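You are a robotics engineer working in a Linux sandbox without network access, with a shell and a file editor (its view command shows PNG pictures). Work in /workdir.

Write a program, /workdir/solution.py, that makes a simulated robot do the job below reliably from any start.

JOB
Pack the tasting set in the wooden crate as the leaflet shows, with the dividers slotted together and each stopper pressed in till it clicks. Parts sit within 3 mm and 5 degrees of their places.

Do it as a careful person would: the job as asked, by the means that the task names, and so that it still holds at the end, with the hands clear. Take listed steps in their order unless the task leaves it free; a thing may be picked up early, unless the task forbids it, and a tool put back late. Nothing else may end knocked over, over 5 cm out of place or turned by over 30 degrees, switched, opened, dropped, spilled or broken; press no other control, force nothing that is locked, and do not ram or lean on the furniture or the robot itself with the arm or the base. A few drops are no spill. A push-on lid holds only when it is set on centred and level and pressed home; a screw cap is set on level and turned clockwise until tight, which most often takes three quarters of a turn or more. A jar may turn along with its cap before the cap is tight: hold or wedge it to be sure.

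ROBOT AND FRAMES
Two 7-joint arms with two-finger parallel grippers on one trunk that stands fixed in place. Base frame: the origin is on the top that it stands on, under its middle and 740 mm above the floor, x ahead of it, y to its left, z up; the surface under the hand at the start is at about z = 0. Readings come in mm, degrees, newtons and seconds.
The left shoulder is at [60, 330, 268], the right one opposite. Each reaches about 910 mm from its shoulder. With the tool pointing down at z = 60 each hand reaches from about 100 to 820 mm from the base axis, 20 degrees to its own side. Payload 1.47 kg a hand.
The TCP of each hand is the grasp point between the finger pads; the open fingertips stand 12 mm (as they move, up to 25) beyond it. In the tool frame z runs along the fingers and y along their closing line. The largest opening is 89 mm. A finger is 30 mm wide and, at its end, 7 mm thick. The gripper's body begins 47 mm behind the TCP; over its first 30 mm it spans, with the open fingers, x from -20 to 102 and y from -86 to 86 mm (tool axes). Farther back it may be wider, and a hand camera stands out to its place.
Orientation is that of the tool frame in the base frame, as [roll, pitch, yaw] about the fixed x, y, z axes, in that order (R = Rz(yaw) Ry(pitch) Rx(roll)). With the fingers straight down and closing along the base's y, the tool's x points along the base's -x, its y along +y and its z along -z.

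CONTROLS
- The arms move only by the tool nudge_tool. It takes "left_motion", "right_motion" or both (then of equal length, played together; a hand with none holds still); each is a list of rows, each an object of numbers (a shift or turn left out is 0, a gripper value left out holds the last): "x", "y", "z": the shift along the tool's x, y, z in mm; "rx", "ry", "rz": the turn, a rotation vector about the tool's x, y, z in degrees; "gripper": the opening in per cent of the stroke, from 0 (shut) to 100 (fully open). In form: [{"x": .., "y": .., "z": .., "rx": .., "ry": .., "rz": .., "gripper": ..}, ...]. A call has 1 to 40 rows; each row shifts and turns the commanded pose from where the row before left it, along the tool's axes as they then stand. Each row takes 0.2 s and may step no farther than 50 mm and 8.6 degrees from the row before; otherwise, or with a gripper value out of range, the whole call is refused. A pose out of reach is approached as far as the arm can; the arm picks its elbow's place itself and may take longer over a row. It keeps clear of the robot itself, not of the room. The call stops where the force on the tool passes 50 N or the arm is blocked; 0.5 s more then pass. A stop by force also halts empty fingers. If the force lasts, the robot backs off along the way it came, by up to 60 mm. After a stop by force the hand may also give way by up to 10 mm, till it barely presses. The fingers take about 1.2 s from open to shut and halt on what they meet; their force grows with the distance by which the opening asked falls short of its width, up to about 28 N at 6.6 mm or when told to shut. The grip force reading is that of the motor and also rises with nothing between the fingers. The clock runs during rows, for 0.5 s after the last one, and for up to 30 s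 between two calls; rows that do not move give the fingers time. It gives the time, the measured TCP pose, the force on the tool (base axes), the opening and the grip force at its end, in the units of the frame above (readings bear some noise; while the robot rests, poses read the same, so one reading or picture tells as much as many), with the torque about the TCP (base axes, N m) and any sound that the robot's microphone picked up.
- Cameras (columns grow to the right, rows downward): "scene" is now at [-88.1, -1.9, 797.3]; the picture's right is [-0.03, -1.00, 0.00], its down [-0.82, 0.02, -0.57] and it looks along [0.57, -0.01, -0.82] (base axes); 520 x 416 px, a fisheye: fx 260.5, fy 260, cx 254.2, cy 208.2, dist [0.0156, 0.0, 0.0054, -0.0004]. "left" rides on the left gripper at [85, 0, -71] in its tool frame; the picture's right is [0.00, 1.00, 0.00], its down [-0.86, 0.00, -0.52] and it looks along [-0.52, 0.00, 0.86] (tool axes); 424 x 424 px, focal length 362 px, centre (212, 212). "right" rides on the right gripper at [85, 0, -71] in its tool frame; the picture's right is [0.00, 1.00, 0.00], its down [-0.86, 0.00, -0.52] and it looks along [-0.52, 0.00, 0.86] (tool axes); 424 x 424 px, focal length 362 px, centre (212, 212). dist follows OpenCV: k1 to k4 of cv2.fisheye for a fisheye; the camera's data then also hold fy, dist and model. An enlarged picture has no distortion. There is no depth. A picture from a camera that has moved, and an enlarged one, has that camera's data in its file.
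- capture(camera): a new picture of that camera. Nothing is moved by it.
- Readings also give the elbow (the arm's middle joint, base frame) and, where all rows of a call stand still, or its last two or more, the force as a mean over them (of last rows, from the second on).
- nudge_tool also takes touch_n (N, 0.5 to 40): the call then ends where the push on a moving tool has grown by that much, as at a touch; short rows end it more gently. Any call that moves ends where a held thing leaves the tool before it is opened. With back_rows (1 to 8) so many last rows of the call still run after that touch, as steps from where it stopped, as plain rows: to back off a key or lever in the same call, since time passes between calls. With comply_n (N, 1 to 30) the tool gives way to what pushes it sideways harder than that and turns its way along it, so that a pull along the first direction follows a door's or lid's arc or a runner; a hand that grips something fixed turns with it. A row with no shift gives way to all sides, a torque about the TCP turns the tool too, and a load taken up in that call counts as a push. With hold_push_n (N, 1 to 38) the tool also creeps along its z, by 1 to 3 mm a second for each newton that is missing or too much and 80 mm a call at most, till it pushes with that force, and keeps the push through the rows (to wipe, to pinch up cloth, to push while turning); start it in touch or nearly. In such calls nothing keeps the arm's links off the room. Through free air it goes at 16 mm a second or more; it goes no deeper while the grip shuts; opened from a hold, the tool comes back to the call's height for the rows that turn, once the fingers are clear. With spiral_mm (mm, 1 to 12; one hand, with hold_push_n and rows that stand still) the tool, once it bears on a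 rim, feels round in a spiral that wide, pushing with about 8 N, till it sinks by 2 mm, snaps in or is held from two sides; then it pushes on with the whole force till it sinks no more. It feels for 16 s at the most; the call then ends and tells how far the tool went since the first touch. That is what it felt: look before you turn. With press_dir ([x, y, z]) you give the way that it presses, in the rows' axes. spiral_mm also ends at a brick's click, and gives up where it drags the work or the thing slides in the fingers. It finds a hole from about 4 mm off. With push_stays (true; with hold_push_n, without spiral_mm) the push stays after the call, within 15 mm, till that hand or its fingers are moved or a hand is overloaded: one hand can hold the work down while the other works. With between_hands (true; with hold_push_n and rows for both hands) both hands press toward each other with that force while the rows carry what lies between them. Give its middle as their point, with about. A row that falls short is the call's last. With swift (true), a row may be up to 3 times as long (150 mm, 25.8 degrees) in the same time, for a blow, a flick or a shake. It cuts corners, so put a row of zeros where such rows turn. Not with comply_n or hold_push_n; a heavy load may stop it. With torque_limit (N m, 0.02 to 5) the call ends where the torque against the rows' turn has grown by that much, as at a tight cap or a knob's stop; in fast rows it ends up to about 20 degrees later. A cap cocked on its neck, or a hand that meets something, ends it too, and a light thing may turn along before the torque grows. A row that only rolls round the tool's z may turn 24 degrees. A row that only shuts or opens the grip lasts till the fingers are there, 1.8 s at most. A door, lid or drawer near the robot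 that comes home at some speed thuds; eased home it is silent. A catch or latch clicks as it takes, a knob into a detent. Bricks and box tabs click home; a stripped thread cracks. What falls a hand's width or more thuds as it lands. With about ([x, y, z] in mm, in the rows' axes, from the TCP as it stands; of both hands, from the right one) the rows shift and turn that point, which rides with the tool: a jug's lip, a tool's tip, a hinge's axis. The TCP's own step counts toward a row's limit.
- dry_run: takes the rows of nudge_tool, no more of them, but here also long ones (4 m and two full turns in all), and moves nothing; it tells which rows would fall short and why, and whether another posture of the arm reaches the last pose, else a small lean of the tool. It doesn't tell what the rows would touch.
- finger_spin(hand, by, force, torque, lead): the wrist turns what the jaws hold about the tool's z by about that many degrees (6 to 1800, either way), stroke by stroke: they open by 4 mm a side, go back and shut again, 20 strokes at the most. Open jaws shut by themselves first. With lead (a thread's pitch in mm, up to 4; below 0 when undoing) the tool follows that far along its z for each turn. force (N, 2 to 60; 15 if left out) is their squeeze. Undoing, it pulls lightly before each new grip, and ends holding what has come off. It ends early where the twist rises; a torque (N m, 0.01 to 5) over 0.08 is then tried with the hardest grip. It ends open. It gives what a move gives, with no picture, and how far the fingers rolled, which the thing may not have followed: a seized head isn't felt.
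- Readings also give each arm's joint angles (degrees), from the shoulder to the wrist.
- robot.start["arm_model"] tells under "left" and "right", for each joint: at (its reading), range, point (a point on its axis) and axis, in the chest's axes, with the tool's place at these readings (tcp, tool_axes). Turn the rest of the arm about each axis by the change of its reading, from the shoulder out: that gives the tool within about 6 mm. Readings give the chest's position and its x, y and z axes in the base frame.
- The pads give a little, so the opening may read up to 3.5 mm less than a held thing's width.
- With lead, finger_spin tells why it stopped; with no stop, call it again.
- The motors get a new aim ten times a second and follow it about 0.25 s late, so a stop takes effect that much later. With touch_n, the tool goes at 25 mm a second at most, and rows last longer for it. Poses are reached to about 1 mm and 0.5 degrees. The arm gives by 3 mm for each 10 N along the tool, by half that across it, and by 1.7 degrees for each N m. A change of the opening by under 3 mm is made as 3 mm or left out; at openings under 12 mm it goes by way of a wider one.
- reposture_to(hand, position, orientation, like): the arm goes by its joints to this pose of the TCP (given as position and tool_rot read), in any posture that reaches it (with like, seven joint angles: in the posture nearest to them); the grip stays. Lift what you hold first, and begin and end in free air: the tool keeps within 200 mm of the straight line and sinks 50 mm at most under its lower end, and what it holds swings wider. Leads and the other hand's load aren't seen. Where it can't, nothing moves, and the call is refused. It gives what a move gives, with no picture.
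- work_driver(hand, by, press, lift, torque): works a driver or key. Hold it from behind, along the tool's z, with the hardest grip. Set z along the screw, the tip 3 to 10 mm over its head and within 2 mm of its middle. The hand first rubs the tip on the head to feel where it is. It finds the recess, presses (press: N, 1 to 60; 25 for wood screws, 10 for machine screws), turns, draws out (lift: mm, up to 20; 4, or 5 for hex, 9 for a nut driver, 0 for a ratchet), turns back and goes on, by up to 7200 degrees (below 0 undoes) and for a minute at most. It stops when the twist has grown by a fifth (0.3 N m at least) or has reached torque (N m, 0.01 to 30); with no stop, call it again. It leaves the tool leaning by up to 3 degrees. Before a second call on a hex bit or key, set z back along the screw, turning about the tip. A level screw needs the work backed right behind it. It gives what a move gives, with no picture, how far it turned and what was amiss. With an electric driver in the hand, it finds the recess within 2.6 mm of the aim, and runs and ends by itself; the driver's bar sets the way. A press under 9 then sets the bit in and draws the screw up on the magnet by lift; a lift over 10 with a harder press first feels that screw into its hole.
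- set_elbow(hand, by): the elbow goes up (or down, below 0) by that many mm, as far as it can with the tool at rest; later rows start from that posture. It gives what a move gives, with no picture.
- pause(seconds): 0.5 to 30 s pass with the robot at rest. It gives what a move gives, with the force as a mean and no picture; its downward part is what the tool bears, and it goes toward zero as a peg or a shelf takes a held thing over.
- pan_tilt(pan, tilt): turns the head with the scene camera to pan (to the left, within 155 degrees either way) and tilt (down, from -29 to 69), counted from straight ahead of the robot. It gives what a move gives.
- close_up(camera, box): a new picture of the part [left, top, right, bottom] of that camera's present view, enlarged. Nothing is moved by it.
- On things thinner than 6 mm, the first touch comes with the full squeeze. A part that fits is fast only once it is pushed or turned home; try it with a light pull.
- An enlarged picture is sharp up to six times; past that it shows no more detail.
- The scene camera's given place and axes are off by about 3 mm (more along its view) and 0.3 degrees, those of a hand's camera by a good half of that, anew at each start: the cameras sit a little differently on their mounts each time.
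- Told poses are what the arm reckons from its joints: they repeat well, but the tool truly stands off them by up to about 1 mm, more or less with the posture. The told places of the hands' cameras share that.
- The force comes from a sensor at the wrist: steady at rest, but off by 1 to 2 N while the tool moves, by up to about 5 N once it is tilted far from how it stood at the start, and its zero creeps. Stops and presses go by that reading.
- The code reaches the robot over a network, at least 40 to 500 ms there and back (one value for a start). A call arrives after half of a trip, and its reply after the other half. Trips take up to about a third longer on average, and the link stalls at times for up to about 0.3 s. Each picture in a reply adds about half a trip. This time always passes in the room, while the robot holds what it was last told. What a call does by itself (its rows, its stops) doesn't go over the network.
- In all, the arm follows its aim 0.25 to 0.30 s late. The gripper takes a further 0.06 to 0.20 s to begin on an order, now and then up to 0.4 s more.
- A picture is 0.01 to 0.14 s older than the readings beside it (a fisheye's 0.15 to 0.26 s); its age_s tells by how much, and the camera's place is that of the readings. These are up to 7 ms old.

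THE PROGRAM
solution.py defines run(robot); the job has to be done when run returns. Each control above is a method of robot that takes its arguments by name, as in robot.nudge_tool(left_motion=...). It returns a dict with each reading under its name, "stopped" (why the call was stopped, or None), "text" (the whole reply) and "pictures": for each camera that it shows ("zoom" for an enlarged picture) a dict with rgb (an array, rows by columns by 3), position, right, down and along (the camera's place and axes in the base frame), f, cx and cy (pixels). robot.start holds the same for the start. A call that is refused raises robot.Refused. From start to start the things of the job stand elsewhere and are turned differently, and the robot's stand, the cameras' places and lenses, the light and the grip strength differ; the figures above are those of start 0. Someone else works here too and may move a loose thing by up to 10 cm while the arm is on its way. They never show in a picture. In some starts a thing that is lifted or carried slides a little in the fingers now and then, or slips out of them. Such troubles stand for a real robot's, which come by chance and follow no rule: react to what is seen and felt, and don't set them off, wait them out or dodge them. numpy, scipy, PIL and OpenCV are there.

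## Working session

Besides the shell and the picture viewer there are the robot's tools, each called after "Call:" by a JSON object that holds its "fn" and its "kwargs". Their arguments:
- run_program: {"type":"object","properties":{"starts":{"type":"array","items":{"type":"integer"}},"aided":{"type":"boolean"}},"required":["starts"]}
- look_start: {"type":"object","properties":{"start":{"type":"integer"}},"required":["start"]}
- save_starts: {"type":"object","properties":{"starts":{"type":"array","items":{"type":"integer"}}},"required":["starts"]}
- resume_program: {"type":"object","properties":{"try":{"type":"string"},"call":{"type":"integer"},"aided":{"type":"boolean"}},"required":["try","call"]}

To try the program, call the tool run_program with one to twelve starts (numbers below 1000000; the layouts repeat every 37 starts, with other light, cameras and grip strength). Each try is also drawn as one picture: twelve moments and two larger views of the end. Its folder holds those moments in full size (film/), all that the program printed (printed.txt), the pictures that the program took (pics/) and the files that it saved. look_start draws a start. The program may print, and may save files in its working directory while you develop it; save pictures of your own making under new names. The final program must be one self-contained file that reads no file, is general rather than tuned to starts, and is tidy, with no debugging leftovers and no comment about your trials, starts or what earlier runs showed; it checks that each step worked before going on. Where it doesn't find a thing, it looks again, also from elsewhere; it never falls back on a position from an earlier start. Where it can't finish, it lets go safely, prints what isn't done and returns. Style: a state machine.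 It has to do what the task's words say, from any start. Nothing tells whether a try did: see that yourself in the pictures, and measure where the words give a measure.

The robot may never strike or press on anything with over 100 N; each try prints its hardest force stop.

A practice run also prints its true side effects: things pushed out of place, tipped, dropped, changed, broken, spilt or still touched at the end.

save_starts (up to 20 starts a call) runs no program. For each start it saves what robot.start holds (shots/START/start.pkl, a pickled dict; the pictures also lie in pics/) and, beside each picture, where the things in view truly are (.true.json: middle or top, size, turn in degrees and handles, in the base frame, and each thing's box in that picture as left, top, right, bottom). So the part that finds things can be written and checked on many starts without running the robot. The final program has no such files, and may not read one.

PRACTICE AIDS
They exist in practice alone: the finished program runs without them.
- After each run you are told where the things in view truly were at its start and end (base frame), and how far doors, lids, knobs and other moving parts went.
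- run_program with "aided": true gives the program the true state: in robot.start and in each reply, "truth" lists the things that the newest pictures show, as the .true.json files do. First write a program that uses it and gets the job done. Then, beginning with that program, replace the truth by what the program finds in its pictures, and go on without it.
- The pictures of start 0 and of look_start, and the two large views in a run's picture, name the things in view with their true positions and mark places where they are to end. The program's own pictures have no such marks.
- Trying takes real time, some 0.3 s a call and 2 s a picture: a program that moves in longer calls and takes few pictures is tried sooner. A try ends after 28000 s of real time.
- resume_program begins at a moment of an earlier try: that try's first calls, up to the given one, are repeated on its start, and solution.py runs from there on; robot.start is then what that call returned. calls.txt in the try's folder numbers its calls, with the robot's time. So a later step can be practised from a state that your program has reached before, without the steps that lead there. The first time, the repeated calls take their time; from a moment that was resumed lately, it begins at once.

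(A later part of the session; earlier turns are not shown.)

```bash
cd /workdir && sed -n 520,914p src/j_job.py
```

```text
            plan = self.planner.best_plan(thing, [(0, [goal])] + self.planner.resting_goals(thing))
            if plan is None and isinstance(thing, Divider) and thing.fallen:
                plan = self.planner.rescue_plan(thing, goal)
            if plan:
                self.plan, self.place = plan, place if plan.put.target is goal else None
                self.tries["take", place, getattr(thing, "shape", None)] += 1
                return self.take
        for thing, place in options:
            if self.tries["drag", place] < 3:
                self.plan, self.place = self.planner.shift_plan(thing, self.goal(place, thing)[0]), None
                if self.plan:
                    self.tries["drag", place] += 1
                    return self.take
        for thing, place in options:
            for other in sorted(self.world.loose, key=lambda other: dist(other.p, thing.p))[1:4]:
                if dist(other.p, thing.p) < 170 and self.tries["clear", thing] < 3:
                    if plan := self.planner.best_plan(other, self.planner.resting_goals(other, thing)):
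                        self.plan, self.place = plan, None
                        self.tries["clear", thing] += 1
                        return self.take
        for thing, place in options:
            self.tries["take", place, getattr(thing, "shape", None)] += MOST_TRIES // 3
        self.planner.failed = {hand: [] for hand in SIDE}
        raise Trouble("nothing of this step can be reached")

    # ------------------------------------------------------------ states: moving a thing

    def take(self):
        plan, world = self.plan, self.world
        self.use(plan.hand)
        if not self.approach(plan.pick, plan.grasp.opening):
            return self.choose
        things = world.dividers if isinstance(plan.pick.target, Divider) else world.loose
        index = things.index(plan.pick.target)
        things[index] = thing = self.find_again(plan.pick.target)
        pick = plan.pick = self.planner.station(self.hand, [thing], plan.grasp, thing, 0.0, slanted=True)
        if pick is None:
            return self.choose
        if not self.is_at(pick.above):
            return self.take
        del things[index]
        if plan.grasp.width == 0:
            return self.push
        self.seize(pick, plan.grasp)
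        if isinstance(thing, Divider):
            self.exit = pick.pose.shifted(BACK_OFF * Z)
        if plan.dragged:
            return self.drag
        self.back_off()
        self.sight_grasp(self.eyes.look(self.hand))
        return self.hand_over if plan.handed else self.carry

    def seize(self, pick, grasp):
        """Go in and shut the fingers. For the edges of a divider, the fingertips go on down to what it lies on."""
        arms, thing = self.arms, pick.target
        if self.go_in(pick, pick.pose, 2.5 if grasp.edgewise else 5.0):
            arms.shift(self.hand, [6 * unit(pick.way)])
            if dist(arms.tool(self.hand).p, pick.pose.p) > 4:
                self.planner.failed[self.hand].append(pick.pose)
                raise Trouble(f"the fingers met something on their way to the {thing}")
        if grasp.edgewise:
            self.feel_along(pick.pose.R[:, 2], 6.0, 2.5)
        arms.grip(self.hand, 0)
        gap = arms.gap(self.hand)
        if gap < 1 or abs(gap - grasp.width + 0.7) > (6.0 if grasp.edgewise or self.waiting else 2.5):
            arms.grip(self.hand, grasp.opening)
            self.planner.failed[self.hand].append(pick.pose)
            raise Trouble(f"the fingers didn't get hold of the {thing}")
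        aside = (arms.tool(self.hand).into(thing.p) - grasp.thing.p) * [1, 0, 1]
        self.grasp = replace(grasp, thing=grasp.thing.moved(Pose(aside, np.eye(3))),
                             width=grasp.width if self.waiting else gap)

    def hand_over(self):
        """Hold a divider out, and have the other hand take it by its top."""
        arms, eyes, giver = self.arms, self.eyes, self.hand
        meeting = self.planner.meeting(giver, flip_of(arms.joints(giver)), self.grasp)
        if meeting is None:
            raise Trouble("the hands can't meet")
        give, take = meeting
        self.travel(give.pose, give.q)
        self.sight_grasp(None)
        divider, grasp = self.grasp.thing.moved(arms.tool(giver)), divider_grasp(self.grasp.thing.length)
        self.change_hands()
        if not self.approach(take, grasp.opening):
            raise Trouble("the hands can't meet")
        views = [eyes.look(giver), eyes.look(self.hand), eyes.look("scene", divider.middle, 170)]
        seen, value = fit_fallen(views, divider, 2 * np.eye(3), arms.tool(giver).R.T * [[rad(2)], [rad(3)], [rad(1)]])
        if value < FALLEN_FIT / 3:
            raise Trouble(f"the {divider} isn't seen in the hand")
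        pose = seen.pose @ take.target.pose.inverse() @ take.pose
        self.seize(replace(take, target=seen, pose=pose), grasp)
        self.plan = Plan(self.hand, grasp, self.plan.put, self.plan.put)
        self.change_hands()
        self.exit = give.above
        self.let_go()
        self.change_hands()
        return self.withdraw

    def withdraw(self):
        """End a hand-over: one hand leaves after the other, till only the one that holds the divider is at work."""
        self.back_off()
        self.park()
        self.change_hands()
        if self.waiting:
            return self.withdraw
        self.world.other_arm = None
        return self.recover if self.plan.handed or not self.grasp else self.carry

    def put_station(self):
        goal = self.goal(self.place, self.grasp.thing)[0] if self.place else self.plan.put.target
        station = self.planner.station(self.hand, [goal], self.grasp, None, 0.0)
        if station is None:
            raise Trouble(f"the {self.grasp.thing} can't be put there as it is held")
        aside = about_z(station.pose.yaw) @ SEARCH[self.tries["seat", self.place] % len(SEARCH)]
        return replace(station, pose=station.pose.shifted(aside))

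    def carry(self):
        """Bring the held thing over its goal, and make sure of both."""
        thing = self.grasp.thing
        put = self.put_station()
        if not self.approach(put):
            return self.carry
        view = self.eyes.look(self.hand)
        self.sight_grasp(view)
        if self.place is None:
            self.check_free(view, put.target.p, self.grasp.thing.moved(self.arms.tool(self.hand)))
        elif not self.sight_crate(view):
            return self.carry
        elif self.place in self.world.packed:
            self.measure(view, self.place)
        self.plan.put = self.put_station()
        if not self.is_at(self.plan.put.above):
            return self.carry
        if self.place is None:
            return self.set_down
        if isinstance(thing, Divider):
            return self.seat_divider
        return self.seat_stopper if thing.shape is STOPPER else self.seat_solid

    def seat(self, tolerance, touch, eases=0):
        """Lower the held thing into its place and let go. Where it catches, press a little and give way to the side."""
        hand, arms, put = self.hand, self.arms, self.plan.put
        sink, unloaded = self.goal(self.place, self.grasp.thing)[1], arms.force(hand)
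        height = self.lower(put, sink, touch)
        for _ in range(eases):
            if height > tolerance:
                arms.shift(hand, [-4 * Z])
                arms.shift(hand, [((arms.force(hand) - unloaded) / [2.5, 2.5, GIVE]).clip([-2, -2, 0], [2, 2, 4])])
                height = self.sink_to(put.pose.p[2] - sink, touch)
        if height < tolerance:
            self.let_go()
            return True
        self.back_off()
        if height > DIVIDER_HEIGHT + 10:
            raise Trouble(f"something is in the way of the {self.grasp.thing}")
        self.tries["seat", self.place] += 1
        if self.tries["seat", self.place] % len(SEARCH) == 0:
            self.tries["take", self.place, getattr(self.grasp.thing, "shape", None)] += MOST_TRIES // 4
            raise Trouble(f"the {self.grasp.thing} doesn't go in")
        return False

    def seat_divider(self):
        return self.tamp_divider if self.seat(12, 5.0, 4) else self.carry

    def seat_solid(self):
        if not self.seat(12, 3.0):
            return self.carry
        self.world.packed[self.place] = self.place
        self.tries["seat", self.place] = 0
        self.inspect(self.place)
        return self.choose

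    def seat_stopper(self):
        if not self.seat(6, 3.0):
            return self.carry
        self.world.corked.add(self.place)
        return self.choose

    def set_down(self):
        """Leave the held thing on the table, to take it anew."""
        world, put = self.world, self.plan.put
        thing = put.target
        if isinstance(thing, Divider):
            self.lower(put, 0.0)
            self.let_go()
            return self.survey
        drop = thing.lowest - world.ground(thing.p[None])[0]
        early = self.lower(put, drop) > drop + (6 if thing.tilt < rad(10) or thing.shape is STOPPER else 3.5)
        self.tries["land"] = self.tries["land"] + 1 if early else 0
        if self.tries["land"] % 2:
            self.planner.failed[self.hand].append(put.pose)
            raise Trouble(f"the {thing} lands on something")
        self.let_go()
        if early:       # at a second spot too: it has turned in the fingers
            return self.survey
        thing = replace(thing, p=thing.p - drop * Z)
        if thing.tilt < rad(10):
            world.loose.append(thing)
        else:
            self.find_near(thing)
        return self.choose

    def drag(self):
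        """Draw a held solid along the table, bearing a little of its weight."""
        self.sweep(2.0)
        solid = self.grasp.thing.moved(self.arms.tool(self.hand))
        self.let_go()
        self.find_near(solid)
        return self.choose

    def push(self):
        """Push a fallen divider along with shut fingers."""
        pick = self.plan.pick
        self.planner.failed[self.hand].append(pick.pose)
        if self.go_in(pick, pick.pose, 2.5):
            self.arms.shift(self.hand, [2 * Z])
        self.sweep(0.0)
        self.strays.append(self.plan.grasp.thing.moved(self.arms.tool(self.hand)))
        self.back_off()
        return self.find_rack

    def sweep(self, lift):
        """Move the tool along the table as far as the plan says, or till something is felt."""
        arms, plan = self.arms, self.plan
        start = arms.tool(self.hand).shifted(lift * Z)
        path = [start, start.shifted((plan.put.pose.p - plan.pick.pose.p) * [1, 1, 0])]
        if not arms.hindrance(self.hand, path):
            arms.move(self.hand, path, 8.0, 8.0)
        self.exit = arms.tool(self.hand).shifted(BACK_OFF * plan.pick.way)

    def centre(self):
        """Lift a solid that stands off the middle of its cell just clear of the floor, and shift it."""
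        world, arms, place = self.world, self.arms, self.place
        self.tries["centre", place] += 1
        centred = place.moved(world.crate)
        plan = self.plan = self.planner.best_plan(centred, [(0, [centred])])
        if plan is None:
            return self.choose
        self.use(plan.hand)
        if not self.approach(plan.pick, plan.grasp.opening):
            return self.choose
        self.inspect(place)
        solid, centred = world.packed[place].moved(world.crate), place.moved(world.crate)
        picks = (self.planner.station(self.hand, [aim], plan.grasp, solid, 0.0) for aim in (solid, centred))
        plan.pick = next(filter(None, picks), None)
        if self.is_centred(place, 0.7 * CENTRED) or plan.pick is None or not self.is_at(plan.pick.above):
            return self.choose
        self.seize(replace(plan.pick, target=solid), plan.grasp)
        tool = arms.tool(self.hand)
        goal = tool.shifted(centred.p - tool.out(self.grasp.thing.p)).at_height(tool.p[2])
        arms.move(self.hand, [tool.shifted(4 * Z)], 4.0)
        arms.reach(self.hand, goal.shifted(4 * Z), 4.0)
        self.sink_to(goal.p[2], 3.0)
        self.exit = goal.shifted(BACK_OFF * Z)
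        self.let_go()
        self.inspect(place)
        return self.choose

    # ------------------------------------------------------------ states: pressing

    def station_over(self, top):
        station = self.planner.press_station(self.hand, top)
        if station is None:
            raise Trouble("the fingers can't be brought there")
        return station

    def feel_top(self, top, touch):
        """Come down on a point with shut fingers; gives how far above it they were stopped."""
        station = self.station_over(top)
        if not self.is_at(station.above):
            self.travel(station.above, station.q)
        self.arms.grip(self.hand, 0)
        return self.lower(station, 0.0, touch)

    def tamp_divider(self):
        """Press a divider home, and feel that its top is level with the rim."""
        world = self.world
        self.tries["tamp", self.place] += 1
        top = world.crate.out(self.place.pose.out(DIVIDER_HEIGHT * Z))
        height = self.feel_top(top, 9.0)
        self.back_off()
        if abs(height) > 2.5:
            raise Trouble(f"the {self.place} isn't in its seat")
        world.seated.append(self.place)
        astray = world.missing_lengths() or any(other.fallen for other in world.dividers)
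        return self.find_rack if astray else self.choose

    def press_stopper(self):
        """Press in small steps till it clicks, while keeping the fingers from dragging the bottle."""
        world, arms = self.world, self.arms
        self.tries["press", self.place] += 1
        self.use(self.hand or "right")
        stopper = stopper_on(world.packed[self.place].moved(world.crate))
        station = self.station_over(stopper.along(STOPPER.half))
        self.travel(station.above, station.q, 40.0)
        self.inspect(self.place)
        stopper, unloaded = stopper_on(world.packed[self.place].moved(world.crate)), arms.force(self.hand)
        height = self.feel_top(stopper.along(STOPPER.half), 3.0)
        if height > 7:
            return self.find_askew
        if height < -4:
            world.corked.remove(self.place)
            raise Trouble("the stopper isn't on its bottle")
        shifts, clicked = [], False
        while not clicked and (push := arms.force(self.hand) - unloaded)[2] < 36 and len(shifts) < 16:
            shifts.append((push / 3).clip(-1, 1) * [1, 1, 0] - 2.5 * Z)
            arms.shift(self.hand, shifts[-1:])
            clicked = "snap" in arms.readings["text"] or "click" in arms.readings["text"]
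        arms.shift(self.hand, [-shift for shift in reversed(shifts)])
        self.back_off()
        if clicked:
            world.pressed.add(self.place)
        self.arms.grip(self.hand, 40.0)
        self.inspect(self.place)
        return self.choose

    def find_askew(self):
        """Find how a stopper lies that is on its bottle but not in the neck, to take it anew."""
        world = self.world
        self.back_off()
        mouth = world.packed[self.place].moved(world.crate).along(BOTTLE.half - 2)
        views = list(self.views_around(mouth + STOPPER.half * Z, 4 * STOPPER.half, 3))
        finder = Finder(views, lambda points, upright=True: np.full(points.shape[:-1], mouth[2]),
                        (mouth[:2] - 25, mouth[:2] + 25))
        world.corked.remove(self.place)
        world.loose += finder.find([STOPPER], "brown")
        return self.choose

    # ------------------------------------------------------------ states: ending and recovering

    def review(self):
        """Look the crate over from several sides."""
        world = self.world
        self.use("right")
        views = []
        for view in self.views_around(world.crate.p + CRATE_HEIGHT * Z, 160, 3):
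            self.sight_crate(view)
            view.pose = world.crate.inverse() @ view.pose
            views.append(view)
        if not views:
            raise Trouble("the camera can't be brought to the crate")
        for view in views:
            view.pose = world.crate @ view.pose
        for place in list(world.packed):
            if seen := self.sight_packed(views, place):
                world.packed[place] = seen
            elif place not in world.corked:
                del world.packed[place]
        self.reviewed = True
        self.tries["review"] += 1
        return self.survey if world.unseen() and self.tries["review"] < 3 else self.choose

    def recover(self):
        """Get the fingers out, put down what they still hold, and look at everything anew."""
        arms = self.arms
        arms.rest()
        if self.grasp and isinstance(self.grasp.thing, Divider):
            self.strays.append(self.grasp.thing.moved(arms.tool(self.hand)))
        if self.grasp and arms.gap(self.hand) < 0.5 * self.grasp.width:
            self.grasp = None
        if self.world.other_arm is not None:
            return self.withdraw
        self.back_off()
        if self.grasp is None:
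            return self.survey
        self.place = None
        for station in (self.planner.refuge(self.hand, self.grasp), self.plan.pick):
            if station and self.try_travel(station.above, station.q):
                self.plan.put = station
                return self.set_down
        self.work_free()
        raise Trouble(f"the {self.grasp.thing} can't be put down")

    def finish(self):
        world = self.world
        try:
            while world.other_arm is not None:
                self.withdraw()
            if self.grasp:
                self.travel(self.plan.pick.above, self.plan.pick.q)
                self.lower(self.plan.pick, 0.0)
                self.let_go()
            self.back_off()
            self.use(None)
        except (Trouble, self.robot.Refused) as trouble:
            print(f"The hand could not be cleared: {trouble}")
        undone = ([f"{seat} not seated" for seat in DIVIDER_SEATS if seat not in world.seated]
                  + [f"{place} not packed" for place in BOTTLE_PLACES + GLASS_PLACES if place not in world.packed]
                  + [f"{place} not centred" for place, solid in world.packed.items() if dist(solid.p, place.p) > 3]
                  + [f"stopper of the {place} not clicked in" for place in BOTTLE_PLACES if place not in world.pressed])
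        print("Not done: " + ", ".join(undone) if undone else "The tasting set is packed.")


def run(robot):
    Job(robot).run()
```

```bash
cd /workdir && python3 sm.py 049_start264 200 | tail -60; cat src/g_world.py
```

```text
== 049_start264 1316/1869   REPOSTURE right {'survey': 3, 'take': 30, 'carry': 58, 'centre': 0, 'set_down': 13, 'press_stopper': 3}
   140/272 lower 41.5 xy [0.7 0.3] F [0.7, 2.7, 1.1]
   440/744 TROUBLE carry dropped
   647/1019 UNSEEN orange bottle 1 views q0.00
   728/1125 TROUBLE carry dropped
   770/1195 UNSEEN orange glass 8 views q0.20
   770/1195 UNSEEN orange glass 8 views q0.18
   770/1195 UNSEEN orange glass 8 views q0.17
   873/1333 lower 60.3 xy [ 0. -0.5] F [0.1, -0.2, -0.4]
   876/1336 TROUBLE seat_solid something is in the way of the green glass
   906/1373 lower 60.4 xy [0.4 0.2] F [-0.2, -0.1, -0.3]
   908/1375 TROUBLE seat_solid something is in the way of the green glass
   938/1411 lower 60.0 xy [ 0.5 -0.1] F [-0.4, -0.7, 0.0]
   940/1413 TROUBLE seat_solid something is in the way of the green glass
   972/1452 lower 60.1 xy [-0.2 1.1] F [0.1, 0.4, 0.4]
   974/1454 TROUBLE seat_solid something is in the way of the green glass
   1009/1496 lower 60.4 xy [ 0.1 -0.5] F [0.3, -0.1, 0.1]
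   1011/1498 TROUBLE seat_solid something is in the way of the green glass
   1041/1535 lower 60.2 xy [ 0.1 -0.5] F [0.8, -0.5, -0.2]
   1044/1538 TROUBLE seat_solid something is in the way of the green glass
   1075/1576 lower 60.0 xy [-0.5 0.9] F [0.2, -0.2, 0.1]
   1077/1578 TROUBLE seat_solid something is in the way of the green glass
   1111/1618 lower 59.9 xy [ 0. -0.3] F [0.4, -0.3, -0.3]
   1115/1622 TROUBLE seat_solid something is in the way of the green glass
   1147/1660 lower 60.1 xy [ 0.1 -0.2] F [0.5, -0.8, -0.1]
   1150/1664 TROUBLE seat_solid something is in the way of the green glass
   1182/1702 lower 60.5 xy [0.4 0. ] F [0.8, -0.6, -0.1]
   1186/1706 TROUBLE seat_solid something is in the way of the green glass
   1221/1748 lower 60.2 xy [0.5 0.6] F [0.5, -0.6, -0.2]
   1223/1750 TROUBLE seat_solid something is in the way of the green glass
   1260/1794 lower 60.3 xy [0.3 0.6] F [-0.1, -0.4, 0.5]
   1262/1796 TROUBLE seat_solid something is in the way of the green glass
   1295/1836 lower 60.3 xy [ 0.1 -0.7] F [0.4, 0.0, -0.2]
   1297/1838 TROUBLE seat_solid something is in the way of the green glass


# ---------------------------------------------------------------- the table as a whole

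def place(shape, colour, column):
    """Where a solid is to end, in the crate's frame."""
    x, y = (column - 1.5) * PITCH, (COLOURS.index(colour) - 1) * PITCH
    return Solid(shape, colour, np.array([x, y, CRATE_FLOOR + shape.half]), Z)


def stopper_on(bottle, pressed=False):
    """A stopper in the bottle's mouth; it stands a little proud till it is pressed in."""
    return Solid(STOPPER, "brown", bottle.along(BOTTLE.half + STOPPER.half - CORK_LENGTH + (not pressed)), bottle.axis)


BOTTLE_PLACES = [place(BOTTLE, colour, 0) for colour in COLOURS]
GLASS_PLACES = [place(GLASS, colour, column) for colour in COLOURS for column in (1, 2, 3)]
TABLE = ((-60, -620), (690, 420))
WALL_X = 700.0
ARM_POSTS = ((68, 18), (64, 330))       # radius and height of each arm's foot and post
AMPLE = 15.0        # more room than this makes no difference


def block_distance(pose, half, height, points):
    return box_distance(pose.into(points), np.append(half, height))


def rod_distance(a, b, radius, points):
    a, b = np.array(a, float), np.array(b, float)
    part = ((points - a) @ (b - a) / dist(a, b) ** 2).clip(0, 1)
    return np.linalg.norm(points - a - part[..., None] * (b - a), axis=-1) - radius


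def post_distance(x, y, radius, height, points):
    side, top = np.hypot(points[..., 0] - x, points[..., 1] - y) - radius, points[..., 2] - height
    return np.hypot(side.clip(0), top.clip(0)) + np.maximum(side, top).clip(None, 0)


def find_cloth(views):
    """Points that fill the yellow cloth: those that no view shows as anything else."""
    ticks = np.arange(0, 700, 6.0), np.arange(-760, -150, 6.0), np.arange(3, 64, 6.0)
    grid = np.stack(np.meshgrid(*ticks), -1).reshape(-1, 3)
    yellow = other = 0
    for view in views:
        cloth = cv2.morphologyEx(view.mask("yellow"), cv2.MORPH_CLOSE, np.ones((9, 9)))
        glass = sum(view.mask(name) for name in COLOURS)
        yellow = yellow + view.at(cloth * view.free, grid)
        other = other + view.at((1 - cloth - glass).clip(0) * view.free, grid)
    return grid[(yellow > 1.5) & (other < 0.5)]


class World:
    """What is known of the things on the table."""

    def __init__(self):
        self.mat = self.crate = self.stand = self.rack = self.leaflet = flat_pose(5000, 0, 0, 0)    # not seen yet
        self.cloth = None
        self.other_arm = None                       # as balls, while both arms are over the table
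        self.dividers, self.loose = [], []          # dividers and solids still to be packed
        self.seated = []                            # the filled ones of DIVIDER_SEATS
        self.packed = {}                            # place: the solid in it, in the crate's frame
        self.corked, self.pressed = set(), set()    # places of bottles

    def contents(self):
        solids = {place: solid.moved(self.crate) for place, solid in self.packed.items()}
        return [*solids.values()] + [stopper_on(solids[place]) for place in solids if place in self.corked]

    def unseen(self):
        """The shapes and colours of the solids that are neither packed nor known to lie about."""
        wanted = [(place.shape, place.colour) for place in BOTTLE_PLACES + GLASS_PLACES if place not in self.packed]
        wanted += [(STOPPER, "brown")] * (len(BOTTLE_PLACES) - len(self.corked))
        return Counter(wanted) - Counter((solid.shape, solid.colour) for solid in self.loose)

    def free_seats(self):
        return [seat for seat in DIVIDER_SEATS if seat not in self.seated]

    def missing_lengths(self):
        """Of the dividers that are neither seated nor known to stand or lie about."""
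        wanted = Counter(seat.length for seat in self.free_seats())
        return list((wanted - Counter(other.length for other in self.dividers)).elements())

    def hide_known_edges(self, views, but=None):
        """Hide in views what might pass for part of a fallen divider: other dividers, and the crate's rim and grid."""
        (a, b), (c, d) = CRATE_INSIDE - 2, CRATE_HALF + 2
        rim = [box_points(xs, ys, (CRATE_HEIGHT, CRATE_HEIGHT), 300) for side in (1, -1)
               for xs, ys in (((side * a, side * c), (-d, d)), ((-c, c), (side * b, side * d)))]
        skins = [seat.skin(3.0) for seat in self.seated]
        grid = [skin[edge] for skin in skins for edge in (skin[:, 2] > CRATE_HEIGHT - 5, skin[:, 2] < CRATE_FLOOR)]
        grid += [seat.pose.out(box_points((x - 5, x + 5), (-2, 2), (20, DIVIDER_HEIGHT), 300))
                 for seat in self.seated if seat.length == LONG for x in (-PITCH, 0, PITCH)]
        others = [other.skin(4.0 * other.fallen) for other in self.dividers if other is not but]
        for view, hull in product(views, [*map(self.crate.out, rim + grid), *others]):
            view.hide(hull)
        return views

    def places_for(self, solid):
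        """The free places for a solid, the nearest first; a stopper's are those of the open bottles."""
        if solid.shape is STOPPER:
            return [place for place in reversed(BOTTLE_PLACES) if place in self.packed and place not in self.corked]
        free = [place for place in BOTTLE_PLACES + GLASS_PLACES
                if place not in self.packed and (place.shape, place.colour) == (solid.shape, solid.colour)]
        return sorted(free, key=lambda place: dist(self.crate.out(place.p), solid.p) > PITCH / 2)

    def ground(self, points, upright=True):
        """The height of what a thing would rest on at these places; only upright ones go into holes and cells."""
        flat = points * [1, 1, 0]

        def on(pose, half):
            return (np.abs(pose.into(flat)[..., :2]) < half).all(-1)
        in_hole = np.linalg.norm(flat[..., None, :2] - stand_holes(self.stand)[:, :2], axis=-1).min(-1) < 13
        levels = [(in_hole & upright, MAT_TOP + STAND_HEIGHT - CORK_LENGTH + 1),
                  (on(self.stand, STAND_HALF), MAT_TOP + STAND_HEIGHT),
                  (on(self.crate, CRATE_INSIDE), FLOOR if upright else RIM - 1),
                  (on(self.mat, MAT_HALF), MAT_TOP)]
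        return np.select(*zip(*levels), 0.0)

    def wood_distance(self, points):
        """From the crate and the stand. Once its cells are complete, the crate counts as a block."""
        crate = block_distance(self.crate, CRATE_HALF, CRATE_HEIGHT, points)
        if self.free_seats() and (inside := crate < AMPLE).any():
            local = self.crate.into(points[inside])
            hollow = box_distance(local - (CRATE_FLOOR + 100) * Z, np.append(CRATE_INSIDE, 100))
            crate[inside] = np.minimum.reduce([np.maximum(crate[inside], -hollow)]
                                              + [seat.distance(local) for seat in self.seated])
        return np.minimum(crate, block_distance(self.stand, STAND_HALF, STAND_HEIGHT, points))

    def rack_distance(self, points):
        return box_distance(np.abs(self.rack.into(points)) - RAIL_OFFSET * X, np.append(RAIL_HALF, RAIL_HEIGHT))

    def firm_distance(self, points):
        return np.minimum.reduce([points[..., 2], block_distance(self.mat, MAT_HALF, MAT_TOP, points),
                                  self.wood_distance(points)])

    def support_distance(self, points):
        """From all that a fallen divider may rest on."""
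        return np.minimum.reduce([self.firm_distance(points), self.rack_distance(points)]
                                 + [other.distance(points) for other in self.dividers])

    def room(self, centres, radii, without=None, enough=AMPLE):
        """How far balls are from everything but the table, the mat, the crate and the stand."""
        x, y, z = np.moveaxis(self.leaflet.into(centres), -1, 0)
        leaflet = np.maximum.reduce([np.abs(x) - LEAFLET_HALF_WIDTH - 3, z * LEAFLET_UP[1] - y * LEAFLET_UP[2] - 3,
                                     y - 190, z - LEAFLET_LENGTH * LEAFLET_UP[2] - 5])
        room = np.minimum.reduce(
            [leaflet, WALL_X - centres[..., 0], self.rack_distance(centres),
             post_distance(0, 0, 53, 57, centres), box_distance(centres - [0, 0, 104], np.array([80, 30, 12])),
             rod_distance((-20, 0, 60), (-130, 0, 750), 33, centres)]
            + [post_distance(*shoulder(hand)[:2], *size, centres) for hand, size in product(SIDE, ARM_POSTS)]) - radii
        if self.other_arm is not None:
            for *centre, radius in self.other_arm:
                room = np.minimum(room, np.linalg.norm(centres - centre, axis=-1) - radii - radius)
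        radii = np.broadcast_to(radii, room.shape)
        low = centres[..., 2] - radii < 130 + enough
        points, sizes, nearest = centres[low], radii[low], room[low]
        for thing in self.dividers + self.loose + self.contents():
            if without is None or dist(thing.p[:2], without.p[:2]) > 8:
                extent = 125 if isinstance(thing, Divider) else 55
                near = np.linalg.norm(points - thing.p, axis=-1) - sizes < enough + extent
                if near.any():
                    nearest[near] = np.minimum(nearest[near], thing.distance(points[near]) - sizes[near])
        if self.cloth is not None:
            least, most = self.cloth.mins, self.cloth.maxes
            near = box_distance(points - (least + most) / 2, (most - least) / 2) - sizes < enough
            nearest[near] = np.minimum(nearest[near], self.cloth.query(points[near])[0] - sizes[near])
        room[low] = nearest
        return room.clip(None, enough)

    def clearance(self, centres, radii, without=None):
        """The least room of each set of balls. Flat, firm things are known well, so less room is needed there."""
        return np.minimum(4 * (self.firm_distance(centres) - radii - 1.2), self.room(centres, radii, without)).min(-1)

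    def spots(self, without, count, shun=None):
        """Free, level places on which a thing can be set down, away from the one to shun."""
        grid = np.stack(np.meshgrid(np.arange(140, 620, 15.0), np.arange(-520, 420, 15.0), [0.0]), -1).reshape(-1, 3)
        grid[:, 2] = self.ground(grid)
        around = np.vstack([radius * heading(np.arange(24) * math.pi / 12) for radius in (25, 50)])
        level = np.ptp(self.ground(grid[:, None] + around), axis=1) < 1
        room = np.minimum(self.room(grid + 15 * Z, 0.0, without, 100.0), self.wood_distance(grid))
        merit = np.where(level & (room > 45), room - 0.1 * np.linalg.norm(grid - [330, -200, 0], axis=1), -np.inf)
        if shun is not None:
            merit[np.linalg.norm(grid - shun.p, axis=1) < 200] = -np.inf
        spots = []
        while len(spots) < count and merit.max() > -np.inf:
            spots.append(grid[merit.argmax()])
            merit[np.linalg.norm(grid - spots[-1], axis=1) < 100] = -np.inf
        return spots

    def skyline(self):
        """A height that no loose thing reaches, wherever someone may have put it."""
        return max([RIM] + [MAT_TOP + 2 * solid.shape.half for solid in self.loose]) + 8
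```

```bash
cd /workdir && awk -F/ '($1+0>=715 && $1+0<=910) || $1+0==0' runs/049_start264/log.txt | sed -n '1,400p' | grep -n -A140 "DROP orange glass" | cut -c1-220 | head -150; cat src/e_solids.py | sed -n 150,356p
```

```text
24:728/1125 DROP orange glass at [371.5 135.8] [([357.0, 94.0, 45.0], 0)]
25-728/1125 TROUBLE carry dropped
26-728/1125 STATE recover cpu 58
27-729/1126 STATE survey cpu 58
28-735/1142   REPOSTURE right
29-737/1142   crate find_crate [362.8 129.5] -89.8 q0.69 [array([364., 130.])]
30-737/1142   mat [353.4 129.4] q0.35
31-742/1157   drift right [-20.  -1.  11.  -0.  10.   1. -12.] [-48. -49.   1. 137.  -4.  87.  43.]
32-770/1195   crate survey [362.8 129.7] -89.9 q0.66 [array([364., 130.])]
33-770/1195 STATE take_stock cpu 64
34-770/1195   identify 8 views; unseen [('glass', 'orange')]
35-770/1195   UNSEEN orange glass 8 views q0.20
36-770/1195   UNSEEN orange glass 8 views q0.18
37-770/1195   UNSEEN orange glass 8 views q0.17
38-795/1240   identify 13 views; unseen [('glass', 'orange')]
39-795/1240 STATE choose cpu 66
40-795/1240   plan blue glass [269.1 -42.   39. ] ax [0.0, 0.0, 1.0] right b0 w44 c0/1/9 lean 0/0 way [0. 0. 1.] to blue glass [419.7 158.3  46. ] ax [0.0, 0.0, 1.0]
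41-795/1240 STATE take cpu 66
42-800/1245   fit track blue glass [270.  -41.7  39. ] ax [0.0, 0.0, 1.0] moved [0.8 0.3 0. ] 0deg q0.64 err [-0.   0.3  0. ] tilt 0
43-803/1252   gap 43.7
44-806/1255 STATE carry cpu 66
45-806/1255 STATE carry cpu 66
46-814/1262   crate sight_crate [362.7 129.3] -89.9 q0.70 [array([364., 130.])]
47-814/1262 STATE seat_solid cpu 66
48-818/1271   lower 0.0 xy [-0.   0.9] F [-0.4, -0.1, -0.1]
49-825/1277   crate sight_crate [362.8 129.2] -90.0 q0.70 [array([364., 130.])]
50-825/1277   offset blue glass [-1.1  0.4] q0.62 err [-0.5  0.6  0. ] tilt 0
51-825/1277 STATE choose cpu 67
52-825/1277   plan blue glass [ 356.2 -106.1   39. ] ax [0.0, 0.0, 1.0] right b0 w44 c0/1/4 lean 0/0 way [0. 0. 1.] to blue glass [421.4 101.5  46. ] ax [0.0, 0.0, 1.0]
53-825/1277 STATE take cpu 67
54-830/1283   fit track blue glass [ 357.1 -105.9   39. ] ax [0.0, 0.0, 1.0] moved [0.8 0.2 0. ] 0deg q0.59 err [0.1 0.1 0. ] tilt 0
55-833/1289   gap 43.2
56-836/1292 STATE carry cpu 67
57-836/1292 STATE carry cpu 67
58-842/1297   crate sight_crate [362.7 129.4] -90.0 q0.70 [array([364., 130.])]
59-842/1297 STATE seat_solid cpu 68
60-846/1305   lower 0.0 xy [0.5 0.7] F [-0.6, -0.6, -0.1]
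61-852/1310   offset blue glass [-0.6 -0.2] q0.61 err [-0.1  1.1  0. ] tilt 0
62-852/1310 STATE choose cpu 68
63-852/1310   plan green glass [ 443.1 -106.4   39. ] ax [0.0, 0.0, 1.0] right b0 w44 c0/0/6 lean 0/0 way [0. 0. 1.] to green glass [364.1 102.3  46. ] ax [0.0, 0.0, 1.0]
64-852/1310 STATE take cpu 68
65-858/1316   fit track green glass [ 444.5 -106.3   39. ] ax [0.0, 0.0, 1.0] moved [1.4 0.2 0. ] 0deg q0.65 err [ 0.5 -0.3  0. ] tilt 0
66-861/1322   gap 43.2
67-864/1325 STATE carry cpu 68
68-864/1325 STATE carry cpu 68
69-871/1330   crate sight_crate [362.7 129.3] -89.9 q0.69 [array([364., 130.])]
70-871/1330 STATE seat_solid cpu 69
71-873/1333   lower 60.3 xy [ 0.  -0.5] F [0.1, -0.2, -0.4]
72-876/1336 TROUBLE seat_solid something is in the way of the green glass
73-876/1336 STATE recover cpu 69
74-880/1342 STATE set_down cpu 69
75-884/1349   lower 0.4 xy [ 0.5 -0.4] F [-0.2, -0.2, 0.0]
76-888/1354 STATE choose cpu 69
77-888/1354   plan green glass [335. -85.  39.] ax [0.0, 0.0, 1.0] right b0 w44 c0/0/6 lean 0/0 way [0. 0. 1.] to green glass [364.5 101.   46. ] ax [0.0, 0.0, 1.0]
78-888/1354 STATE take cpu 69
79-893/1357   fit track green glass [335.2 -85.9  39. ] ax [0.0, 0.0, 1.0] moved [ 0.2 -0.9  0. ] 0deg q0.66 err [0.2 0.1 0. ] tilt 0
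80-896/1363   gap 43.2
81-899/1366 STATE carry cpu 69
82-899/1366 STATE carry cpu 69
83-905/1370 STATE seat_solid cpu 70
84-906/1373   lower 60.4 xy [0.4 0.2] F [-0.2, -0.1, -0.3]
85-908/1375 TROUBLE seat_solid something is in the way of the green glass
86-908/1375 STATE recover cpu 70
    cos, sin = np.cos(angle), np.sin(angle)
    for h, r, below, above, weight in shape.corners:
        front = [ramp((axial * (height - h) + radial * (away * cos - r)) / np.hypot(away, height), -0.05, 0.05)
                 for axial, radial in (below, above)]
        point = place(np.array(h), np.array(r), cos, sin)
        normal = unit(np.cross(place(np.array(0.0), np.array(1.0), -sin, cos), offset[:, None] - point))
        normal *= np.sign(dot(normal, place(*np.array(below + above), cos, sin)))[..., None]
        parts.append((point, normal, weight * r * 0.26 * np.abs(front[0] - front[1])))
        if shape.rim and h > 0:
            outward = normal * np.sign(dot(normal, place(np.array(0.0), np.array(1.0), cos, sin)))[..., None]
            shows_from = (0.35, 0.7) if whole_rim else (0.75, 0.95)
            steep = weight * r * 0.26 * ramp(height / np.hypot(away, height), *shows_from)
            parts.append((point, outward, steep * front[0] * front[1]))
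            if whole_rim:
                inner = place(np.array(h), np.array(r - shape.rim), cos, sin)
                parts.append((inner, -outward, 0.6 * steep * np.ones_like(cos)))
    points, normals, lengths = (np.concatenate(part, 1) for part in zip(*parts))
    return points + p[:, None], normals, lengths


def edge_score(views, solid, p, axes, mm, floor, plain):
    """How well outlines at these poses lie on edges, above the floor; close views count most.

    Edges of the solid's colour tell what it is. Plain edges of any colour, which make up that part of the score, tell
    more exactly where it is: glass is clear at its edges, and it glints.
    """
    total = weight = 1e-6
    for view in views:
        points, normals, lengths = outline_edges(view.pose.p, solid.shape, p, axes, floor > 0)
        blur, reach = reach_for(view, solid.p, mm)
        lengths = lengths * (points[..., 2] > floor) / max(view.pixel_size(solid.p), 0.3)
        step = view.steps(view.colour(blur), points, normals, reach)
        merit = plain * strength(step) + (1 - plain) * soft(step @ TINTS[solid.colour], 0.15)
        total = total + (lengths * merit).sum(1)
        weight = weight + lengths[0] @ (0.2 + 0.8 * view.sees(points[0]))
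    return total / weight


def area_score(views, images, shape, p, axes, ground):
    """The sum of the images (a channel for colour, one for cork) over the silhouettes, in square mm."""
    total, floor = 0, hidden_below(ground, p)
    for view, image in zip(views, images):
        pixels, areas = facing_skin(view, shape, p, axes, floor)
        values = view.read(image, pixels)
        values = np.where(shape.coloured, values[..., 0], values[..., 1])
        clear = 1 if shape is STOPPER else 1.5 * areas / shape.skin[:, 6]      # glass seen at a slant shows no colour
        total = total + (areas * np.where(values < 0, clear * values, values)).sum(1)
    return total


def showing(view, solid, floor=-10.0):
    """The part of its silhouette that is in view, and the part of that which has its colour."""
    pixels, areas = facing_skin(view, solid.shape, solid.p[None], solid.axis[None], floor)
    areas = areas * solid.shape.coloured
    seen = areas * view.read(view.free, pixels)
    coloured = seen * view.read(view.mask(solid.colour), pixels)
    return seen.sum() / max(areas.sum(), 1e-6), coloured.sum() / max(seen.sum(), 1e-6)


def fit_solid(views, solid, shift, swing, sizes=(2.0, 0.7), floor=-10.0, samples=20):
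    """Fit a solid to its edges. It may shift by about each row of shift and swing by about each row of swing."""
    views = [view for view in views if showing(view, solid, floor)[0] > 0.25]
    shift, swing = np.reshape(shift, (-1, 3)), np.reshape(swing, (-1, 3))

    def poses(rows):
        return solid.p + rows[:, :len(shift)] @ shift, turn(rows[:, len(shift):] @ swing) @ solid.axis
    if not views:
        return solid, 0.0
    row = np.zeros(len(shift) + len(swing))
    for k, mm in enumerate(sizes):
        def score(rows):
            part = 0.85 if mm < 1.6 else 0.5
            return edge_score(views, solid, *poses(rows), mm, floor, part) - 0.004 * (rows ** 2).sum(1)
        row, _ = maximise(score, row, np.full(len(row), 0.4 ** k), 4 + len(row) // 2,
                          (20 if k else samples) + 8 * len(row))
    p, axis = poses(row[None])
    coloured, plain = (edge_score(views, solid, p, axis, sizes[-1], floor, part)[0] for part in (0.4, 0.85))
    on_wood = floor > 0 or solid.colour == "orange"      # there, colour tells little
    return replace(solid, p=p[0], axis=axis[0]), float(max(coloured, on_wood * (plain - 0.12)))


def settle(views, solid, ground, spread=3.0):
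    """Fit a solid that rests on something. One that stands is set squarely on the ground, unless it plainly leans."""
    square, square_value, floor = None, -1.0, hidden_below(ground, solid.p)
    if abs(solid.axis[2]) > math.cos(rad(7)):
        square, _ = fit_solid(views, solid, spread * np.eye(3)[:2], [], (2.0,), floor)
        square = replace(square, p=np.append(square.p[:2], ground(square.p[None])[0] + solid.shape.half),
                         axis=np.sign(solid.axis[2]) * Z)
        square, square_value = fit_solid(views, square, 1.5 * np.eye(3)[:2], [], (1.2, 0.7), floor)
        feet = square.p + 1.5 * solid.shape.radius * heading(np.arange(8) * math.pi / 4)
        if np.ptp(ground(feet)) < 1 and square_value > GOOD_FIT:
            return square, square_value
    free, value = fit_solid(views, solid, spread * np.diag([1, 1, 0.7]), rad(7) * frames(solid.axis).T[:2], floor=floor)
    if square and dist(free.p, square.p) < 2.5 and free.axis @ square.axis > math.cos(rad(6)):
        return square, max(value, square_value)
    return (square, square_value) if square_value > 0.87 * value else (free, value)


def track(views, solid, ground):
    """Fit a solid that rests as before, but may have shifted and turned a little."""
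    swing = [rad(6) * Z] if abs(solid.axis[2]) < 0.99 else []
    return fit_solid(views, solid, 3 * np.eye(3)[:2], swing, (3.0, 1.5, 0.7), hidden_below(ground, solid.p))


def resting(rows, stance, ground):
    """Middles and axes for rows of x, y and yaw."""
    height, rise, sinks_in = stance
    return (np.column_stack([rows[:, :2], ground(rows, sinks_in) + height]),
            math.cos(rise) * heading(rows[:, 2]) + math.sin(rise) * Z)


class Finder:
    """Finds solids one by one, each time the one that explains most of the coloured pixels still left."""

    def __init__(self, views, ground, region, hints=()):
        self.views, self.ground, self.region = views, ground, region
        self.hints = hints      # solids as they were found before
        self.left = [view.free.copy() for view in views]
        self.known = []

    def explain(self, solid, margin=1.5):
        self.known.append(solid)
        for view, left in zip(self.views, self.left):
            left[solid.silhouette(view, margin)] = 0

    def evidence(self, colour):
        images = []
        for view, left in zip(self.views, self.left):
            own = view.mask(colour)
            other = sum(view.mask(name) for name in COLOURS if name != colour) + 0.6 * view.mask("yellow")
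            other = other.clip(0, 1) * (colour in COLOURS)
            cork = (view.mask("cork") - 0.35) * (1 - own) - own if colour == "brown" else own
            images.append(left[..., None] * np.dstack([own - 0.7 * (1 - own) * (1 - other), cork]))
        return images

    def seeds(self, images, shape):
        """The places where most views agree on the colour."""
        step = shape.radius / 4
        xs, ys = (np.arange(low, high, step) for low, high in zip(*self.region))
        grid = np.stack(np.meshgrid(xs, ys, [0.0]), -1)[:, :, 0]
        doubt, layers = 0.15 if shape is STOPPER else 0.7, []
        for sinks_in in (False, True):
            grid[..., 2] = self.ground(grid.reshape(-1, 3), sinks_in).reshape(grid.shape[:2]) + shape.radius + 2
            layers.append(sum(view.at(image, grid)[..., 0].clip(-doubt) for view, image in zip(self.views, images)))
        votes = cv2.GaussianBlur(np.maximum(*layers), (0, 0), 2)
        peaks = (votes == cv2.dilate(votes, np.ones((9, 9)))) & (votes > 0.1)
        return grid[peaks][np.argsort(-votes[peaks])]

    def guesses(self, views, images, shape, colour, seed):
        """The best pose of each stance near a seed, and the hints there, with their scores."""
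        found = [(area_score(views, images, shape, hint.p[None], hint.axis[None], self.ground)[0], hint)
                 for hint in self.hints
                 if (hint.shape, hint.colour) == (shape, colour) and dist(hint.p[:2], seed[:2]) < shape.half + 4]
        stances = [(height, rise, rise == UP) for height, rise in shape.stances]
        if self.ground(seed[None])[0] == FLOOR:     # it may also stand on top of the dividers
            stances.append((shape.half, UP, False))
        for stance in stances:
            def score(rows):
                return area_score(views, images, shape, *resting(rows, stance, self.ground), self.ground)
            lying = abs(stance[1]) < UP
            yaws = np.arange(16 if lying else 1) * math.pi / 8
            middles = seed - lying * (shape.coloured_from + shape.half) / 2 * heading(yaws)
            starts = np.column_stack([middles[:, :2], yaws])
            for start in np.roll(starts, -score(starts).argmax(), axis=0)[::8]:      # the best one, and its reverse
                row, value = maximise(score, start, [0.3 * shape.half] * 2 + [0.25], 5, 30)
                p, axis = resting(row[None], stance, self.ground)
                found.append((value, Solid(shape, colour, p[0], axis[0])))
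        return [option for option in found
                if all(other.distance(option[1].p[None])[0] > 0.5 * shape.radius for other in self.known)]

    def oddness(self, solid):
        """What speaks against a pose: glasses seldom stand on their rims, and the stand's wood passes for cork."""
        level = self.ground(solid.p[None], False)[0]
        sunk = level == MAT_TOP + STAND_HEIGHT and solid.tilt > rad(20) and solid.lowest < level - 3
        return 0.15 * (solid.shape is GLASS and solid.axis[2] < -0.5) + 0.4 * (solid.shape is STOPPER and sunk)

    def next(self, shapes, colour):
        """The best solid of each of these shapes, at the best place of this colour."""
        evidence = self.evidence(colour)
        for seed in self.seeds(evidence, shapes[0])[:4]:
            near = seed + 30 * heading(np.arange(4) * UP)
            chosen = [i for i, view in enumerate(self.views) if view.sees(near).any() or view.sees(seed[None]).any()]
            views, images = [self.views[i] for i in chosen], [evidence[i] for i in chosen]
            options = [option for shape in shapes for option in self.guesses(views, images, shape, colour, seed)]
            options.sort(key=lambda option: -option[0])
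            top, fits = options[0][0] if options else 0.0, []
            for rank, (area, guess) in enumerate(options):
                first_of_shape = all(other.shape is not guess.shape for _, other in options[:rank])
                if (rank < 4 or first_of_shape) and area > 0.6 * max(top, guess.shape.radius ** 2):
                    solid, solid.fit = settle(views, guess, self.ground)
                    area = area_score(views, images, solid.shape, solid.p[None], solid.axis[None], self.ground)[0]
                    fits.append((solid.fit + area / top - self.oddness(solid), solid))
            if fits:
                return {solid.shape: solid for _, solid in sorted(fits, key=lambda fit: fit[0])}
        return {}

    def find(self, shapes, colour):
        """Solids of one colour, at most one for each of the shapes; which is which is decided for all together."""
        def likeness(solid):
            return 0.13 + solid.fit / 2 if solid.shape is GLASS else solid.fit      # its outline fits a bottle too
        places = []
        while len(places) < len(shapes) and (fits := self.next(list(dict.fromkeys(shapes)), colour)):
            self.explain(max(fits.values(), key=likeness))
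            places.append(fits)
        choices = ([fits[shape] for fits, shape in zip(places, order) if shape in fits]
                   for order in permutations(shapes))
        return max(choices, key=lambda solids: sum(map(likeness, solids)))
```

```bash
cd /workdir && cat replay.py; cat tmp/idt.py; cat ed.py; sed -n 1,150p src/e_solids.py | grep -n "FIT\|def \|class \|Shape(" ; cp -r src tmp/src_e46
```

```text
"replay(run, upto): runs the present src against a recorded try; stops (raising Stop) at call number upto or where the calls diverge"
import sys,os,glob,pickle; sys.path.insert(0,'/workdir')
exec(open('/workdir/dev.py').read())
OPT=dict(replay=1,most=10); exec(open('/workdir/devtail.py').read())
class Stop(BaseException): pass
class Fake:
    class Refused(Exception): pass
    def __init__(s,run,upto=None):
        s.dir='/workdir/runs/'+run if os.path.isdir('/workdir/runs/'+run) else glob.glob('/workdir/runs/%s*'%run)[0]; s.start,s.calls=pickle.load(open(s.dir+'/calls.pkl','rb')); s.i=0; s.upto=upto
        s.files=sorted((f for f in glob.glob(s.dir+'/pics/*.png') if not os.path.basename(f).startswith('000')),key=lambda f:int(os.path.basename(f).split('_')[0]))
        s.pic={}; k=0
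        for i,(n,kw,r) in enumerate(s.calls):
            if isinstance(r,dict) and r.get('pictures'):
                for c in r['pictures']:
                    if k<len(s.files): s.pic[i,c]=s.files[k]
                    k+=1
    def reply(s,i):
        r=dict(s.calls[i][2])
        if r.get('pictures'): r['pictures']={c:dict(v,rgb=np.array(Image.open(s.pic[i,c]).convert('RGB'))) for c,v in r['pictures'].items()}
        return r
    def __getattr__(s,name):
        def call(**kw):
            if s.i==s.upto or s.i>=len(s.calls): raise Stop('end')
            n,k,r=s.calls[s.i]
            if n!=name: raise Stop('diverged at %d: %s was %s'%(s.i,name,n))
            s.i+=1
            if isinstance(r,str): raise s.Refused(r)
            return s.reply(s.i-1)
        return call
def replay(run,upto=None):
    os.chdir('/workdir/tmp'); fake=Fake(run,upto); rec=Rec(fake); job=Job(rec); instrument(rec,job)
    try: job.run()
    except Stop as e: print('stopped:',e,fake.i)
    for n,f in list(globals().items()):
        if callable(f) and hasattr(f,'orig'): globals()[n]=f.orig
    os.chdir('/workdir'); return job,fake
"idt.py run upto: replays with the old source, then identifies anew with the new one"
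import os,sys
os.environ['SRC']='/workdir/tmp/src_e45'
exec(open('/workdir/replay.py').read())
job,fake=replay(sys.argv[1],int(sys.argv[2]))
old=dict(GLASS=GLASS,BOTTLE=BOTTLE,STOPPER=STOPPER,Solid=Solid)
src=open('/workdir/src/e_solids.py').read(); exec(src[src.index('def resting'):])
w=job.world; print('old:'); [print('  ',x,x.p,x.axis.round(2).tolist(),'q%.2f'%x.fit) for x in w.loose]
for views in (job.views[:8],job.views):
    w.loose=[]; Job.identify(job,views,[]); print('new',len(views),dict(w.unseen())); [print('  ',x,x.p,x.axis.round(2).tolist(),'q%.2f'%x.fit) for x in w.loose]
def sub(path,*pairs):
    path='/workdir/src/'+[f for f in __import__('os').listdir('/workdir/src') if f.startswith(path)][0] if '/' not in path and '.' not in path else path
    s=open(path).read()
    for a,b in zip(pairs[::2],pairs[1::2]):
        assert s.count(a)==1,(s.count(a),a)
        s=s.replace(a,b)
    open(path,'w').write(s)
4:class Shape:
7:    def __init__(self, name, outline, rings, spacing, stances, cork=0.0, rim=0.0):
29:    def ring(height, radius, angle):
32:    def radius_at(self, height):
35:    def distance(self, height, radius):
46:GOOD_FIT = 0.45      # the edge score of a solid that is surely there
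47:SEEN_FIT = 0.34      # and of one that is seen where it was expected
48:GLASS = Shape("glass", [(0, 18), (60, 22)], [(1, 0.6), (2, 1.5)], 10, [(30, UP), (20, rad(3.8)), (30, -UP)], rim=1.9)
49:BOTTLE = Shape("bottle", [(0, 22), (56, 22), (65, 18.5), (75, 10), (90, 10), (90.5, 11.5), (95, 11.5)],
51:STOPPER = Shape("stopper", [(0, 7), (CORK_LENGTH, 7), (CORK_LENGTH + 0.01, 12), (22.8, 12), (24, 10.8)],
55:def frames(axes):
62:class Solid:
69:    def __str__(self):
72:    def moved(self, pose):
75:    def along(self, height):
78:    def skin(self):
81:    def frames(self, reference):
88:    def distance(self, points):
93:    def tilt(self):
97:    def lowest(self):
101:    def silhouette(self, view, grow=0.0):
113:def hidden_below(ground, p):
118:def facing_skin(view, shape, p, axes, floor):
130:def outline_edges(eye, shape, p, axes, whole_rim=False):
138:    def place(h, radial, cos, sin):
```

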